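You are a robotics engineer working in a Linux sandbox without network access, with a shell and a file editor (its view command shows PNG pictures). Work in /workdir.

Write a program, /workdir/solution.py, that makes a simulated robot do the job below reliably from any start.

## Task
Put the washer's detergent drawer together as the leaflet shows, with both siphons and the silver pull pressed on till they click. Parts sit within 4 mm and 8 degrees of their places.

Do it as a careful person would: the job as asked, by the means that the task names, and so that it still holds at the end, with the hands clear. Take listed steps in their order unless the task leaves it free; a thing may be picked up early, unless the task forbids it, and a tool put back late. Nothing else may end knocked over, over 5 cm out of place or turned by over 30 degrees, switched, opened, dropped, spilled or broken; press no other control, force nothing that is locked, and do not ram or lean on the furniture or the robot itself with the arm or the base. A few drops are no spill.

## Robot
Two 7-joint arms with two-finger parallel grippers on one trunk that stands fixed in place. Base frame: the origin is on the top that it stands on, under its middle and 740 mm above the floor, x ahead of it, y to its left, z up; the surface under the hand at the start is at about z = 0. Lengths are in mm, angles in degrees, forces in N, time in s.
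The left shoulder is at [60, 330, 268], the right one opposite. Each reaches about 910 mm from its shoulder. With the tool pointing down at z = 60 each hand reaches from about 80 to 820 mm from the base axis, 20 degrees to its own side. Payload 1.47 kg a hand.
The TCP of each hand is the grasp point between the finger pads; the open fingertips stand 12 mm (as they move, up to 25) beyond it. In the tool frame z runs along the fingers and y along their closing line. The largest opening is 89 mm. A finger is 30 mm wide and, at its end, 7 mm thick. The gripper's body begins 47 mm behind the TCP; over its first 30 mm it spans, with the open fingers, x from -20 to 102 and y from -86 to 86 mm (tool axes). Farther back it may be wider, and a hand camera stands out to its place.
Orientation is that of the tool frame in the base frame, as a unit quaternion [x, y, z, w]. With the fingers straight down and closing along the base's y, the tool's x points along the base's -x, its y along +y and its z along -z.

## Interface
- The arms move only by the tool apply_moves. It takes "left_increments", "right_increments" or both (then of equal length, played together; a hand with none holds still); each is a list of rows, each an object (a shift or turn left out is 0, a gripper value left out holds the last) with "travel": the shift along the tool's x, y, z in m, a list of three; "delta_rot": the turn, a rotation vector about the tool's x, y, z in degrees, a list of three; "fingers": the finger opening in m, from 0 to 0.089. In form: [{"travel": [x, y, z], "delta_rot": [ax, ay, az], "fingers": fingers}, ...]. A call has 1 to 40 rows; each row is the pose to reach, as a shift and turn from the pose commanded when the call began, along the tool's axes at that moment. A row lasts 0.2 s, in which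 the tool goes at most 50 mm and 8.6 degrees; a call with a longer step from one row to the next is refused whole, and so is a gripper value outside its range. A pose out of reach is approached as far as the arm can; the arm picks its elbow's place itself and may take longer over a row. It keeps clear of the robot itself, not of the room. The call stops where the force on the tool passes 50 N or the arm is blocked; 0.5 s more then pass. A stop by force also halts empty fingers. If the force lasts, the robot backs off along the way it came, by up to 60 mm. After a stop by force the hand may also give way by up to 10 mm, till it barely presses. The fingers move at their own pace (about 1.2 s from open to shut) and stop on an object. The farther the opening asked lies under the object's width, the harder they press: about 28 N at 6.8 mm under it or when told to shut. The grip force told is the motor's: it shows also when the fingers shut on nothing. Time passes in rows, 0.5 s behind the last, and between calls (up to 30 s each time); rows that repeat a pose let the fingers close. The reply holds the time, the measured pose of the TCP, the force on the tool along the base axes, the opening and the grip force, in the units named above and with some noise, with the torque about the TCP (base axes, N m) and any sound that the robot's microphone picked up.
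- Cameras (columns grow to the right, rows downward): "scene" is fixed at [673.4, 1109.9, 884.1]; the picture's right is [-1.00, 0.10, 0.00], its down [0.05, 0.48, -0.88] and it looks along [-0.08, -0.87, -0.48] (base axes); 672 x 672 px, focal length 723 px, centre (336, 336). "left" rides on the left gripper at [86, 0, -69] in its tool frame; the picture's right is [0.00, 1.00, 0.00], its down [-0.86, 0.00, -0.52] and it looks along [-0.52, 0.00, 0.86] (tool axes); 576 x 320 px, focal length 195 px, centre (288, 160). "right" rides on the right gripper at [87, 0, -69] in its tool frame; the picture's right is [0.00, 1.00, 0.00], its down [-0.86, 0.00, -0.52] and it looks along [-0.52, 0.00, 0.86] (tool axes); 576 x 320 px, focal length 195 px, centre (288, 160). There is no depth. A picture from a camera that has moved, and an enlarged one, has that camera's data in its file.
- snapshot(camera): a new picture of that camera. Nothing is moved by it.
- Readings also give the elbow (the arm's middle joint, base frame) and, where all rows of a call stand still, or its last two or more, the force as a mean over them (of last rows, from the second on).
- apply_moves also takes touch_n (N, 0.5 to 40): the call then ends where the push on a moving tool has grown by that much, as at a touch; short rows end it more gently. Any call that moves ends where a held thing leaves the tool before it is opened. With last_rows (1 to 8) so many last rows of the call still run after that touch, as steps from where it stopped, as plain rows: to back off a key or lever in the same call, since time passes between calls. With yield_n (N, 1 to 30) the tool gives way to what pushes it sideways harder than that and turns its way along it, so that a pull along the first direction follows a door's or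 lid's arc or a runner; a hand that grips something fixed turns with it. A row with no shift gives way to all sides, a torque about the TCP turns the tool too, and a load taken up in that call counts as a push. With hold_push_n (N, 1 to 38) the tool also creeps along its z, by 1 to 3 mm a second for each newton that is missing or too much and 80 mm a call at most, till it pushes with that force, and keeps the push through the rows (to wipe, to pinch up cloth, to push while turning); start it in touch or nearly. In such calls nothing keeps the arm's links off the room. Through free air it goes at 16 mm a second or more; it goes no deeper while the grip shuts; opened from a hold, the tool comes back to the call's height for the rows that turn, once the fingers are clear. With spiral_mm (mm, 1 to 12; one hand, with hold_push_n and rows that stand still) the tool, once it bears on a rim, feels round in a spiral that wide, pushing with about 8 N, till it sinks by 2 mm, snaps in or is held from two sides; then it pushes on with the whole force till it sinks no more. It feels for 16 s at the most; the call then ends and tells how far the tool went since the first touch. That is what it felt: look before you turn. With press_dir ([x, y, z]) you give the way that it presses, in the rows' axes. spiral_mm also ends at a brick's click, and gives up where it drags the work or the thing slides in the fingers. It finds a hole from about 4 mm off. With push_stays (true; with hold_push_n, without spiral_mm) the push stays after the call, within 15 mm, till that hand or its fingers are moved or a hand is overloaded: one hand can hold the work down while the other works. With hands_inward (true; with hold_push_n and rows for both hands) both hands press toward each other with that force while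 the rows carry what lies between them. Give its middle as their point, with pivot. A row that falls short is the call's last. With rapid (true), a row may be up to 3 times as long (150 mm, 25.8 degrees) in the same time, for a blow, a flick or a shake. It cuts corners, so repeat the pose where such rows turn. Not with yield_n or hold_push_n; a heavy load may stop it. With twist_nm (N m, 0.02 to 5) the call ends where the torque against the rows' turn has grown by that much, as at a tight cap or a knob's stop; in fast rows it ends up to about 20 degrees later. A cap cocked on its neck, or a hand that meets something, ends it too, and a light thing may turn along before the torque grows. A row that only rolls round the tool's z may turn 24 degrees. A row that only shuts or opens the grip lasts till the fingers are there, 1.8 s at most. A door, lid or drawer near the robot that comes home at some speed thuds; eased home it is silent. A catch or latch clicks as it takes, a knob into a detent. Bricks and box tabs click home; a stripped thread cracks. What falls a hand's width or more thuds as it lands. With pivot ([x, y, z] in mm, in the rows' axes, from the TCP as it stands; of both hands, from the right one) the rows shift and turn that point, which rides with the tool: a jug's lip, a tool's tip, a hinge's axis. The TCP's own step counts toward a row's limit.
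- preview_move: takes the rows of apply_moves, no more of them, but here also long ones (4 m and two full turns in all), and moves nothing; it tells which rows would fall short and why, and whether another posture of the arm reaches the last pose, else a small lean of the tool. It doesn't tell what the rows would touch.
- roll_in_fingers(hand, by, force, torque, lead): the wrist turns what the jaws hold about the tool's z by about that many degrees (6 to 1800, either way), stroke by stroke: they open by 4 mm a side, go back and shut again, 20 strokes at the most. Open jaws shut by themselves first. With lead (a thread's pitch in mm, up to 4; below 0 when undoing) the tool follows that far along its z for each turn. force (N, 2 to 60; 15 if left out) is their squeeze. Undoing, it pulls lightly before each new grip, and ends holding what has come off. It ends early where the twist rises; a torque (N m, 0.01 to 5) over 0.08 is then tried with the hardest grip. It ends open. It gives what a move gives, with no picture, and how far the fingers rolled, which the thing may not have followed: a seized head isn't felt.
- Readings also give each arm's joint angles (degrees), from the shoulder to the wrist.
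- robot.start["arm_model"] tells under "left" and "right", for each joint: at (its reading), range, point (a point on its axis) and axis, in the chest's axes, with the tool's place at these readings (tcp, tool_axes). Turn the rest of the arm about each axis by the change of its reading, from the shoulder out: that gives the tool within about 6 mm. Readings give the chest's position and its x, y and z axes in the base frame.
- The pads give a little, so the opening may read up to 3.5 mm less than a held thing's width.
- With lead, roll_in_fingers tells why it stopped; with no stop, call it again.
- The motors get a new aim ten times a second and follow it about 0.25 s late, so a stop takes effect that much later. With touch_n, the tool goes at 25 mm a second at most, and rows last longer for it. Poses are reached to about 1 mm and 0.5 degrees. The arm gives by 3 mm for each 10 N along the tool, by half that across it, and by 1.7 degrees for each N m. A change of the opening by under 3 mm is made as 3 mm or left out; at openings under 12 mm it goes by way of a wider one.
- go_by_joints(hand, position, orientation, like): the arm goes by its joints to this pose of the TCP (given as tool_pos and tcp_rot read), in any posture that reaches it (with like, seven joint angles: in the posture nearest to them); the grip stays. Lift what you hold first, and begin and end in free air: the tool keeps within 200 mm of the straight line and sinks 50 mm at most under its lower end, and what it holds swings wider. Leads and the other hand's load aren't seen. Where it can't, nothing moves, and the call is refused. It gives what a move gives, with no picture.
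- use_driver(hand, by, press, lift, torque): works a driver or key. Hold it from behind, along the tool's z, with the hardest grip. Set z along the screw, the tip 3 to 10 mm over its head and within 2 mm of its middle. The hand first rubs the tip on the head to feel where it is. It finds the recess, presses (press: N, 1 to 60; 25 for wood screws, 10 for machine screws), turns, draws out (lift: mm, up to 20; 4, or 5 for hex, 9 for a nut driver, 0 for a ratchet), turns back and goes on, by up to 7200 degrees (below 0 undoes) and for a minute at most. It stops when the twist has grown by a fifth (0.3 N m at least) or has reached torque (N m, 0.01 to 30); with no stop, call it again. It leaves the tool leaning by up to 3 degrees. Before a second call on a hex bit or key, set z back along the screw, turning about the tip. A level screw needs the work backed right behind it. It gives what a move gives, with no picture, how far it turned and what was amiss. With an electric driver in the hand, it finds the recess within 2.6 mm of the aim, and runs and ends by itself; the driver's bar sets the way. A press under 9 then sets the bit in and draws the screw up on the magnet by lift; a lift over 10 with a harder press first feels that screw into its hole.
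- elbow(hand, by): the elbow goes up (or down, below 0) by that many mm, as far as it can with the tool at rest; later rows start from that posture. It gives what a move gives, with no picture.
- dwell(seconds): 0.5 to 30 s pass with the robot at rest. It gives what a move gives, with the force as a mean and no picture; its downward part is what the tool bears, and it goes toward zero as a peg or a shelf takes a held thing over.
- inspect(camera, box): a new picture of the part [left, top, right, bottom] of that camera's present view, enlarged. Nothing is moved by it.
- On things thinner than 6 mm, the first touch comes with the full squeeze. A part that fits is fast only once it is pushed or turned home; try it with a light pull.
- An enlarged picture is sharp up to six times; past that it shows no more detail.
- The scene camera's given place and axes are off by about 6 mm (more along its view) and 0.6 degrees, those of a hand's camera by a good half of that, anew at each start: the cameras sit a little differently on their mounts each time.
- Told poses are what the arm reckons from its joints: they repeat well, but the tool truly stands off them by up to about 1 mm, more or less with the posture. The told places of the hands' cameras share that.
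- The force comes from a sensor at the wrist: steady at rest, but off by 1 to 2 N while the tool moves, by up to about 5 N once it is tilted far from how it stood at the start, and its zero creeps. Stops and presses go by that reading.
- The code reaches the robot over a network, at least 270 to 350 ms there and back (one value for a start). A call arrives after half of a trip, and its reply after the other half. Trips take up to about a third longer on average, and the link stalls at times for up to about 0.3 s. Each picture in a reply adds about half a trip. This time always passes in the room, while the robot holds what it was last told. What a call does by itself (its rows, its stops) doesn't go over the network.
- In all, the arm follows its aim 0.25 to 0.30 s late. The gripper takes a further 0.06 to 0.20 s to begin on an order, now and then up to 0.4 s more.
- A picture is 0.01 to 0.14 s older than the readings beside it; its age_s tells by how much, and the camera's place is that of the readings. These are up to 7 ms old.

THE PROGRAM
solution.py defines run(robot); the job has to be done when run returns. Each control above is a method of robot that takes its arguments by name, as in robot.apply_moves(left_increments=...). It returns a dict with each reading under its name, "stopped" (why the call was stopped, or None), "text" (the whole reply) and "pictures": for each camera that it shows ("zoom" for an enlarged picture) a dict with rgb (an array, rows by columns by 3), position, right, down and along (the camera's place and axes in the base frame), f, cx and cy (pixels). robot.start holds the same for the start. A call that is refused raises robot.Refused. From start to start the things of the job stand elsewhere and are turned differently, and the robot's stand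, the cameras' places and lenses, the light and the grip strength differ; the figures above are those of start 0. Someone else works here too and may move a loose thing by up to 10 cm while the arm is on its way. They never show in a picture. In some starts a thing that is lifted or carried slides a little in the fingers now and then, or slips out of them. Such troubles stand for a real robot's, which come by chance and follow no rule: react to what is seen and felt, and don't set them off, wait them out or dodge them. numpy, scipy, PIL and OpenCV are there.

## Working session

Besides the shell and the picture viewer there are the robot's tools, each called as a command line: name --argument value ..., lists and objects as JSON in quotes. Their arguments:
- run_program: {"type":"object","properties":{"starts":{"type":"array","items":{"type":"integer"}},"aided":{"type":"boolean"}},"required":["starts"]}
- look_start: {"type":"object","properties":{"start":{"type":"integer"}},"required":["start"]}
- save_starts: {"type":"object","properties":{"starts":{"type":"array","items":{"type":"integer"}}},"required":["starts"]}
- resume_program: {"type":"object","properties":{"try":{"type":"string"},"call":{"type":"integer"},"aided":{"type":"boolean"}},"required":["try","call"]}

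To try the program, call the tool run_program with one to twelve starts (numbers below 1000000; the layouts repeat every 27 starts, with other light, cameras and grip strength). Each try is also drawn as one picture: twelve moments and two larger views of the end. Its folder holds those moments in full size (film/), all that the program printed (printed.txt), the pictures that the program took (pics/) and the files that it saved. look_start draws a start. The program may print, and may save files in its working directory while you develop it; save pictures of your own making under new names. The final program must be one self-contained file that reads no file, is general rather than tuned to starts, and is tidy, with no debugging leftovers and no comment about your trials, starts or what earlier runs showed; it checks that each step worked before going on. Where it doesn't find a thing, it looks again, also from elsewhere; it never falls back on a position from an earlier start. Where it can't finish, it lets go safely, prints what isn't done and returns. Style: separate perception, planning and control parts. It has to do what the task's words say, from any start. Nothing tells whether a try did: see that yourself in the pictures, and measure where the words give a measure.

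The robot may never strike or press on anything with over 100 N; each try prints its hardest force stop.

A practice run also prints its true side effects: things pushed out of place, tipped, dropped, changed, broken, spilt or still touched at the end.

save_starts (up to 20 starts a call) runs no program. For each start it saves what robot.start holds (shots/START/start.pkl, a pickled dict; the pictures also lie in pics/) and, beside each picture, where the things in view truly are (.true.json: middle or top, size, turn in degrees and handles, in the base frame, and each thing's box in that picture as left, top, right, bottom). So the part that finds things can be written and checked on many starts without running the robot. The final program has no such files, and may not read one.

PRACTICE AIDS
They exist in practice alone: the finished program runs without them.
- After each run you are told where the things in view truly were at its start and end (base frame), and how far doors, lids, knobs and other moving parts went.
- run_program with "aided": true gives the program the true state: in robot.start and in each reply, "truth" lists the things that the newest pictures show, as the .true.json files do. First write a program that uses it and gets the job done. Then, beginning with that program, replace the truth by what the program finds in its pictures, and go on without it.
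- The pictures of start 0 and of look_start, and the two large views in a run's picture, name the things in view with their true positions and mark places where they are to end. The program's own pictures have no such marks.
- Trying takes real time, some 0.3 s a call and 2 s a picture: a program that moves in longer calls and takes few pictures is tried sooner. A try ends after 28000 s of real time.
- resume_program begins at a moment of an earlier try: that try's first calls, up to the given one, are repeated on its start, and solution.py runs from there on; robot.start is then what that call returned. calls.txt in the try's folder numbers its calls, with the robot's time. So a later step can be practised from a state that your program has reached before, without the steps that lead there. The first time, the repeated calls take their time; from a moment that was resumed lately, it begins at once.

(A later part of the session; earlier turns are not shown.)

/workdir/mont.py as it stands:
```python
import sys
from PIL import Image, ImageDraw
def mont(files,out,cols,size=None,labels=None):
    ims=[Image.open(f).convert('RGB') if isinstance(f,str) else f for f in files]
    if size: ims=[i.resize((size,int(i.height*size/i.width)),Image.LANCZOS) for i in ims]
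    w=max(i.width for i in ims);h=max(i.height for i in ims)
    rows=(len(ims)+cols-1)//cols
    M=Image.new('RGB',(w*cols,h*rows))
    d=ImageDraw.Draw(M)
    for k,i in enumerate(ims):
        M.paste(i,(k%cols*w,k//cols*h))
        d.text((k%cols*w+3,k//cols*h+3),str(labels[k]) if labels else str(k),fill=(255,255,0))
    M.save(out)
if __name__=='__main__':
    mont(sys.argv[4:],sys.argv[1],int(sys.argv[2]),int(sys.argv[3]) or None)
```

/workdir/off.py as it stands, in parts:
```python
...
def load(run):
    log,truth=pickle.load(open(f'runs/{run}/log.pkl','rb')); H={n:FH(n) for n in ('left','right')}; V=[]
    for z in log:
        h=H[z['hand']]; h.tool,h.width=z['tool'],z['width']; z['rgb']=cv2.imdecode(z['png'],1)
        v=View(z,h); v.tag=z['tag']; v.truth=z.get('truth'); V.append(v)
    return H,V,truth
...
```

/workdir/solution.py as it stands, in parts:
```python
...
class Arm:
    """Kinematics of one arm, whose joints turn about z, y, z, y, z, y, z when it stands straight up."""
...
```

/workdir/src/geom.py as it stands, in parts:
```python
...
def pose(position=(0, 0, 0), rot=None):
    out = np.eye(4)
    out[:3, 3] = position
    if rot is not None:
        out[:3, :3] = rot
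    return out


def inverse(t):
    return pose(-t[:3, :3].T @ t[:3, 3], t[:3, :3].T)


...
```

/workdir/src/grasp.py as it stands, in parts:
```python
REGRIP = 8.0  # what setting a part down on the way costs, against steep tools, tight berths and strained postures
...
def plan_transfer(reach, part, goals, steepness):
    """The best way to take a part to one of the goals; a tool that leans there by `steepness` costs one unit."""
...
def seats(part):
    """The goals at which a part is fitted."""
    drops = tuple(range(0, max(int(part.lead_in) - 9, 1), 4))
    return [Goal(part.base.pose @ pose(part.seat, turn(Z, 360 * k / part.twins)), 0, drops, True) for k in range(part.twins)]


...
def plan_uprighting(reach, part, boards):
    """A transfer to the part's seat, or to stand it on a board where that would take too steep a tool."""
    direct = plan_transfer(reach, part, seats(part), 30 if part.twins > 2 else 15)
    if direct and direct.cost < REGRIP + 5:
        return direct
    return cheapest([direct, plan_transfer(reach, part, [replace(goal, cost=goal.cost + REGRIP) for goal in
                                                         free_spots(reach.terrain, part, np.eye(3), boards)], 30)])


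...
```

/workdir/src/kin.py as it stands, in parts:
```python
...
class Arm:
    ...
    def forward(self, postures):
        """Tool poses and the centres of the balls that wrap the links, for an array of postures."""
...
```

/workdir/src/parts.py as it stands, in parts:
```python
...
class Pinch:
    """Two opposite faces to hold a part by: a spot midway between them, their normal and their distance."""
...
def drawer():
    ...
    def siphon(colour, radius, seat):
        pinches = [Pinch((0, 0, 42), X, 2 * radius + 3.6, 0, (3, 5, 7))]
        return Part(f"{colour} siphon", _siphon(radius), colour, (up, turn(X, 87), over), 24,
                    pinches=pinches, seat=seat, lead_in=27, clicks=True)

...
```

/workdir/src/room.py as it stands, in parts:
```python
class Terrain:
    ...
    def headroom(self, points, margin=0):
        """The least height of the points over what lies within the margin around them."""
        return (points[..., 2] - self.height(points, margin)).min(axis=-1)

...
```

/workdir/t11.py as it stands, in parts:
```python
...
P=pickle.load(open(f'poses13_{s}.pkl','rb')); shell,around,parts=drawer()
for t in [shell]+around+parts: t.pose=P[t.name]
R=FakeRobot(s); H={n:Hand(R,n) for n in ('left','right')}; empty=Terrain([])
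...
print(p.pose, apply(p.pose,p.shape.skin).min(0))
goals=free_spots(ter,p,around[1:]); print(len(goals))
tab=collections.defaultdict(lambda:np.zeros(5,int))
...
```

```bash
cd /workdir; cat > t12.py <<'EOF'
exec(open('off.py').read())
ims=[]
for s,n in ((17,'blue siphon'),(0,'blue siphon'),(20,'blue siphon')):
    H,V,T=load(f'013_start{s}')
    vs=[v for v in V if v.tag.startswith(n) and v.tag.endswith('z')]
    ims+=[Image.fromarray(v.rgb) for v in vs]
mont(ims,'pics/m.png',3,420)
EOF
export OMP_NUM_THREADS=1 OPENBLAS_NUM_THREADS=1; python t12.py; sed -i 's/^for t in \[shell\]+around+parts: t.pose=P\[t.name\]/for t in [shell]+around+parts: t.pose=P[t.name]\nif s==17: around[0].pose=pose((200,0,0),turn(Z,90))/; s/free_spots(ter,p,around\[1:\])/seats(p)/' t11.py; python t11.py 17 panel right | head -40; python - <<'EOF'
import pickle,numpy as np
np.set_printoptions(precision=2,suppress=True)
P=pickle.load(open('/workdir/poses13_17.pkl','rb')); print(P['shell'],P['leaflet'])
import json
for t in json.load(open('/workdir/shots/17/pics/000_scene.true.json'))['things']: print(t['name'],t['centre'],t['yaw'])
EOF
```

```text
[[   0.02   -1.     -0.01  420.99]
 [   1.      0.02   -0.   -260.89]
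 [   0.     -0.01    1.      7.48]
 [   0.      0.      0.      1.  ]] [ 411.04 -356.36    7.25]
1
(14, 0, 0, False) [45 45 45 45 45]
(14, 0, 0, True) [45 45 45 45 45]
(14, 8, 7, False) [45 45 45 45 27]
(14, 8, 7, True) [45 45 45 45 27]
(14, 8, 8, False) [45 45 45 45 45]
(14, 8, 8, True) [45 45 45 45 45]
(14, 15, 15, False) [90 90 90 90 51]
(14, 15, 15, True) [90 90 90 90 51]
(14, 23, 22, False) [45 45 45 45  0]
(14, 23, 22, True) [45 45 45 45  0]
(14, 23, 23, False) [45 45 45 45 45]
(14, 23, 23, True) [45 45 45 45 45]
(14, 30, 30, False) [90 90 90 82 44]
(14, 30, 30, True) [90 90 90 82 45]
(14, 38, 37, False) [45 45 45 30  0]
(14, 38, 37, True) [45 45 45 42  0]
(14, 38, 38, False) [45 45 45 30 30]
(14, 38, 38, True) [45 45 45 45 45]
(14, 45, 45, False) [90 90 90 48 24]
(14, 45, 45, True) [90 90 90 76 38]
(14, 53, 52, False) [45 31 45  7  0]
(14, 53, 52, True) [45 45 45 16  0]
(14, 53, 53, False) [45 45 45  1  1]
(14, 53, 53, True) [45 45 45  9  9]
(14, 60, 60, False) [90 20 90  0  0]
(14, 60, 60, True) [90 90 90  8  4]
[[ -0.08  -1.     0.   512.05]
 [  1.    -0.08   0.    25.93]
 [ -0.     0.     1.     0.  ]
 [  0.     0.     0.     1.  ]] [[  1.    -0.08  -0.   417.5 ]
 [  0.08   1.    -0.    35.39]
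 [  0.     0.     1.     0.21]
 [  0.     0.     0.     1.  ]]
detergent drawer shell [512.0, 27.0, 20.0] 94.0
teal flap [555.0, -170.0, 35.0] 90.0
dark sieve [555.0, -270.0, 35.0] 90.0
orange flap [566.0, 241.0, 35.0] 90.0
gel cup [455.0, 216.0, 32.0] 62.0
slotted cover [491.0, 319.0, 19.0] -4.0
release catch [541.0, 314.0, 32.0] -77.0
drawer front panel [423.0, -261.0, 43.0] 88.0
blue siphon [597.0, 266.0, 18.0] 73.0
pink siphon [612.0, 354.0, 18.0] -89.0
silver drawer pull [637.0, -227.0, 10.0] 72.0
insert board [481.0, 291.0, 11.0] 90.0
panel board [480.0, -220.0, 11.0] 90.0
detergent drawer leaflet [173.0, -46.0, 133.0] 92.0
```

View /workdir/pics/m.png

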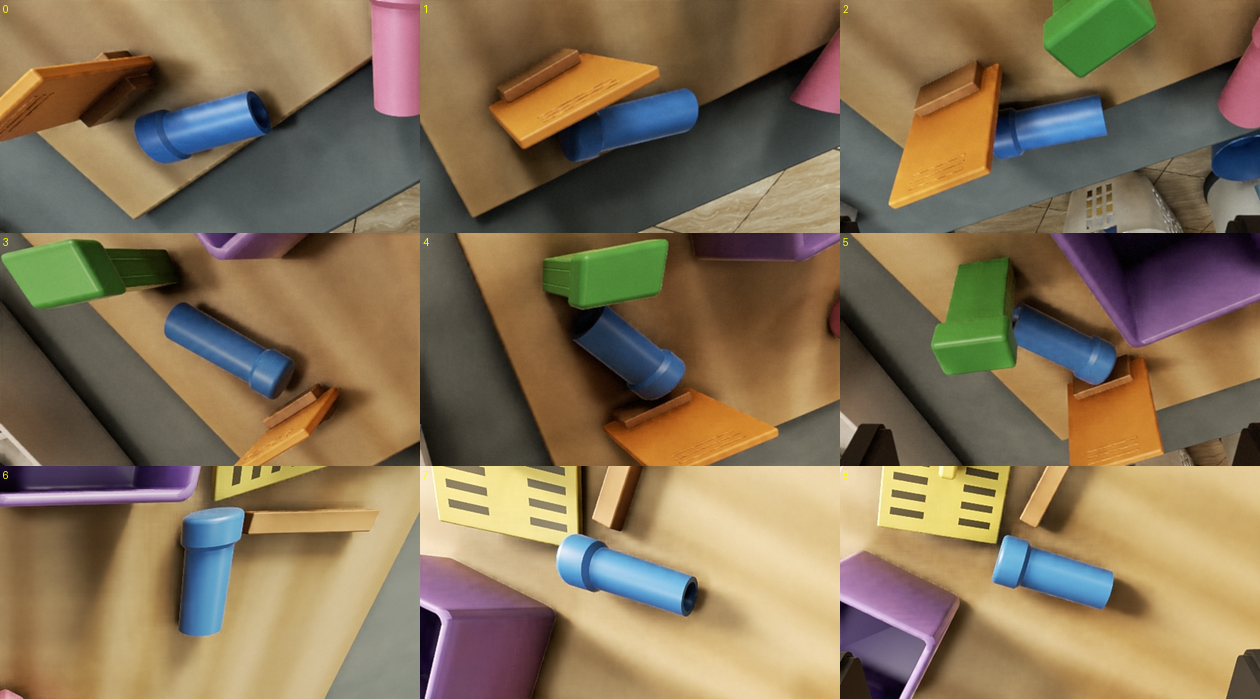

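```bash
cd /workdir; python - <<'EOF'
p='/workdir/src/parts.py'; s=open(p).read()
s=s.replace("pinches = [Pinch((0, 0, 42), X, 2 * radius + 3.6, 0, (3, 5, 7))]","""pinches = [Pinch((0, 0, 42), X, 2 * radius + 3.6, 0, (3, 5, 7))]
        pinches += [Pinch((0, 0, z), X, 2 * radius, 2, (3, 5, 7)) for z in (21, 9)]""")
open(p,'w').write(s)
p='/workdir/src/grasp.py'; s=open(p).read()
s=s.replace("    if direct and direct.cost < REGRIP + 5:\n","    if (direct and direct.cost < REGRIP + 5) or part.pose[2, 2] > 0.9:\n")
open(p,'w').write(s)
EOF
export OMP_NUM_THREADS=1 OPENBLAS_NUM_THREADS=1; (python t10.py 17 > o1.txt 2>&1 &  python t10.py 20 0 > o2.txt 2>&1; wait); cat o1.txt o2.txt | grep -E "blue|panel|pull"
```

```text
17 blue siphon   left  0.1 23.3s cost 27.5 grip 2.6 w18 pick tilt 5 camup True open 34 c2.1 | place tilt 5 open 28 drop 0 c4.3
17 blue siphon   left  seat  1.3s cost 10.5 grip 2.7 w21 pick tilt 34 camup True open 37 c1.9 | place tilt 52 open 37 drop 4 c2.8
17 front panel none  8.2s
17 silver pull none  2.3s
20 blue siphon   right 0.1 24.5s cost 29.8 grip 6.0 w21 pick tilt 15 camup True open 37 c2.0 | place tilt 17 open 37 drop 0 c2.8
20 blue siphon   right seat  1.2s cost 10.8 grip 3.2 w21 pick tilt 42 camup True open 37 c2.6 | place tilt 45 open 37 drop 4 c2.7
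20 front panel   right seat  0.2s cost 3.8 grip 0.1 w14 pick tilt 8 camup False open 30 c1.9 | place tilt 8 open 30 drop 0 c1.6
20 silver pull   right seat  0.8s cost 13.9 grip 1.2 w32 pick tilt 26 camup False open 48 c5.7 | place tilt 30 open 48 drop 0 c2.9
0 blue siphon   left  0.1 19.5s cost 27.5 grip 3.2 w18 pick tilt 4 camup False open 34 c1.5 | place tilt 5 open 34 drop 0 c3.1
0 blue siphon   left  seat  1.3s cost 11.6 grip 4.4 w21 pick tilt 42 camup False open 37 c1.8 | place tilt 45 open 37 drop 4 c3.2
0 front panel   right seat  0.2s cost 3.2 grip 0.0 w14 pick tilt 0 camup False open 30 c1.7 | place tilt 0 open 30 drop 0 c1.4
0 silver pull   right seat  0.2s cost 4.6 grip 0.4 w32 pick tilt 7 camup False open 48 c1.6 | place tilt 0 open 48 drop 0 c2.7
```

```bash
cd /workdir; cat >> t11.py <<'EOF'
print(plan_transfer(reach,p,seats(p),15))
print(seats(p))
EOF
export OMP_NUM_THREADS=1 OPENBLAS_NUM_THREADS=1; python t11.py 17 panel right | tail -22 | cut -c1-250; python - <<'EOF'
exec(open('/workdir/off.py').read())
T=load('013_start17')[2]
print(T['detergent drawer leaflet'],T['detergent drawer shell'])
EOF
```

```text
(14, 53, 52, True) [45 45 45 16  0]
(14, 53, 53, False) [45 45 45  1  1]
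(14, 53, 53, True) [45 45 45  9  9]
(14, 60, 60, False) [90 20 90  0  0]
(14, 60, 60, True) [90 90 90  8  4]
Transfer(grip=Grip(hold=array([[ 1.  ,  0.  ,  0.  ,  0.  ],
       [ 0.  , -1.  ,  0.  , -7.  ],
       [ 0.  ,  0.  , -1.  , 68.54],
       [ 0.  ,  0.  ,  0.  ,  1.  ]]), width=14, cost=np.float64(0.03966965053676473)), taking=Berth(tool=array([[   0.02,    1.  ,    0.01,  427.53],
       [   1.  ,   -0.02,    0.  , -261.21],
       [   0.  ,    0.01,   -1.  ,   76.06],
       [   0.  ,    0.  ,    0.  ,    1.  ]]), opening=30, cost=np.float64(1.4215056356274882), goal=None, drop=0.0, posture=array([ 12.18,  -2.38,  -1.58, 148.4 ,  -0.01,  33.58, -78.  ])), leaving=Berth(tool=array([[ -0.08,   1.  ,  -0.  , 634.34],
       [  1.  ,   0.08,  -0.  ,  35.24],
       [ -0.  ,  -0.  ,  -1.  ,  68.46],
       [  0.  ,   0.  ,   0.  ,   1.  ]]), opening=30, cost=np.float64(1.6877587914878045), goal=Goal(pose=array([[ -0.08,  -1.  ,   0.  , 627.32],
       [  1.  ,  -0.08,   0.  ,  34.68],
       [ -0.  ,   0.  ,   1.  ,  -0.07],
       [  0.  ,   0.  ,   0.  ,   1.  ]]), cost=0, drops=(0, 4, 8, 12, 16, 20, 24, 28), is_seat=True), drop=0, posture=array([ 34.09,  52.75,  -2.7 ,  64.63,   2.42,  62.72, -63.  ])), cost=np.float64(3.1489430140221053))
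[Goal(pose=array([[ -0.08,  -1.  ,   0.  , 627.32],
       [  1.  ,  -0.08,   0.  ,  34.68],
       [ -0.  ,   0.  ,   1.  ,  -0.07],
       [  0.  ,   0.  ,   0.  ,   1.  ]]), cost=0, drops=(0, 4, 8, 12, 16, 20, 24, 28), is_seat=True)]
{'name': 'detergent drawer leaflet', 'centre': [199.0, -61.0, 133.0], 'size': [420.0, 193.0, 265.0], 'yaw': 99.0, 'tilt': 0, 'foot_top_z': [0.0, 265.0]} {'name': 'detergent drawer shell', 'centre': [512.0, 27.0, 20.0], 'size': [170.0, 230.0, 40.0], 'yaw': 94.0, 'tilt': 0, 'foot_top_z': [0.0, 40.0]}
```

```bash
cd /workdir; sed -i 's/pose((200,0,0),turn(Z,90))/pose((199,-61,0),turn(Z,99))/' t11.py; export OMP_NUM_THREADS=1 OPENBLAS_NUM_THREADS=1; cat >> t11.py <<'EOF'
tool=seats(p)[0].pose@pose((0,-7,68.5),np.diag([1.,-1,-1]))
q=h.arm.inverse(tool,10); q=q[(np.abs(q[:, 2]) < 95)]
b=h.arm.forward(q)[1]
for qq,bb in zip(q,b):
    if abs(qq[2])<40: print(qq,[int(reach.terrain.headroom(c+r*reach.UNDERSIDE,26)) for c,r in zip(bb[:9],Arm.BALL_RADII)],bb[:5].round(0).tolist())
EOF
python t11.py 17 panel right | cut -c1-300 | grep -v "^(14, [345]"
```

```text
[[   0.02   -1.     -0.01  420.99]
 [   1.      0.02   -0.   -260.89]
 [   0.     -0.01    1.      7.48]
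 [   0.      0.      0.      1.  ]] [ 411.04 -356.36    7.25]
1
(14, 0, 0, False) [45 45 45 45  0]
(14, 0, 0, True) [45 45 45 45  0]
(14, 8, 7, False) [45 45 45 45  0]
(14, 8, 7, True) [45 45 45 45  0]
(14, 8, 8, False) [45 45 45 45  0]
(14, 8, 8, True) [45 45 45 45  0]
(14, 15, 15, False) [90 90 90 90  0]
(14, 15, 15, True) [90 90 90 90  0]
(14, 23, 22, False) [45 45 45 45  0]
(14, 23, 22, True) [45 45 45 45  0]
(14, 23, 23, False) [45 45 45 45  0]
(14, 23, 23, True) [45 45 45 45  0]
(14, 60, 60, False) [90 20 90  0  0]
(14, 60, 60, True) [90 90 90  8  0]
None
[Goal(pose=array([[ -0.08,  -1.  ,   0.  , 627.32],
       [  1.  ,  -0.08,   0.  ,  34.68],
       [ -0.  ,   0.  ,   1.  ,  -0.07],
       [  0.  ,   0.  ,   0.  ,   1.  ]]), cost=0, drops=(0, 4, 8, 12, 16, 20, 24, 28), is_seat=True)]
[ 50.67  57.32 -32.24  63.51  29.27  66.69 -75.  ] [-16, 2, 79, 286, 296, 254, 227, 196, 228] [[118.0, -273.0, 304.0], [186.0, -206.0, 347.0], [253.0, -139.0, 389.0], [320.0, -75.0, 426.0], [381.0, -54.0, 399.0]]
[ 46.65  55.38 -24.52  63.97  22.14  64.99 -72.  ] [-14, 6, 94, 307, 302, 258, 228, 196, 228] [[120.0, -276.0, 306.0], [190.0, -213.0, 351.0], [260.0, -150.0, 395.0], [330.0, -90.0, 434.0], [388.0, -66.0, 404.0]]
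[ 42.52  54.01 -17.1   64.31  15.38  63.8  -69.  ] [-13, 8, 107, 323, 306, 261, 230, 196, 228] [[122.0, -280.0, 308.0], [195.0, -221.0, 354.0], [267.0, -161.0, 400.0], [339.0, -105.0, 439.0], [396.0, -78.0, 408.0]]
[ 38.33  53.15  -9.86  64.53   8.84  63.05 -66.  ] [-12, 11, 119, 338, 308, 262, 231, 196, 228] [[124.0, -283.0, 308.0], [199.0, -228.0, 355.0], [274.0, -173.0, 402.0], [348.0, -119.0, 442.0], [403.0, -90.0, 411.0]]
[ 34.09  52.75  -2.7   64.63   2.42  62.71 -63.  ] [-12, 19, 129, 351, 319, 263, 231, 196, 228] [[126.0, -286.0, 309.0], [204.0, -235.0, 356.0], [281.0, -184.0, 404.0], [357.0, -134.0, 444.0], [410.0, -101.0, 412.0]]
[ 29.84  52.81   4.43  64.62  -3.97  62.76 -60.  ] [-12, 24, 138, 356, 319, 279, 231, 196, 228] [[129.0, -290.0, 309.0], [208.0, -242.0, 356.0], [288.0, -195.0, 404.0], [366.0, -148.0, 444.0], [418.0, -113.0, 412.0]]
[ 25.61  53.32  11.6   64.49 -10.41  63.2  -57.  ] [-12, 29, 145, 355, 326, 278, 230, 196, 228] [[131.0, -293.0, 308.0], [213.0, -249.0, 355.0], [295.0, -206.0, 402.0], [375.0, -162.0, 442.0], [425.0, -124.0, 410.0]]
[ 21.42  54.3   18.88  64.24 -17.    64.04 -54.  ] [-13, 31, 151, 351, 337, 285, 229, 196, 228] [[133.0, -296.0, 307.0], [218.0, -257.0, 353.0], [302.0, -217.0, 399.0], [385.0, -177.0, 438.0], [433.0, -136.0, 407.0]]
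[ 17.32  55.8   26.36  63.87 -23.83  65.35 -51.  ] [-13, 28, 157, 345, 333, 283, 228, 196, 228] [[135.0, -300.0, 306.0], [222.0, -264.0, 350.0], [310.0, -228.0, 394.0], [394.0, -191.0, 432.0], [440.0, -148.0, 403.0]]
[ 13.32  57.89  34.17  63.39 -31.07  67.19 -48.  ] [-7, 24, 159, 337, 327, 278, 226, 196, 228] [[137.0, -303.0, 304.0], [227.0, -271.0, 345.0], [317.0, -239.0, 387.0], [404.0, -206.0, 424.0], [448.0, -160.0, 397.0]]
```

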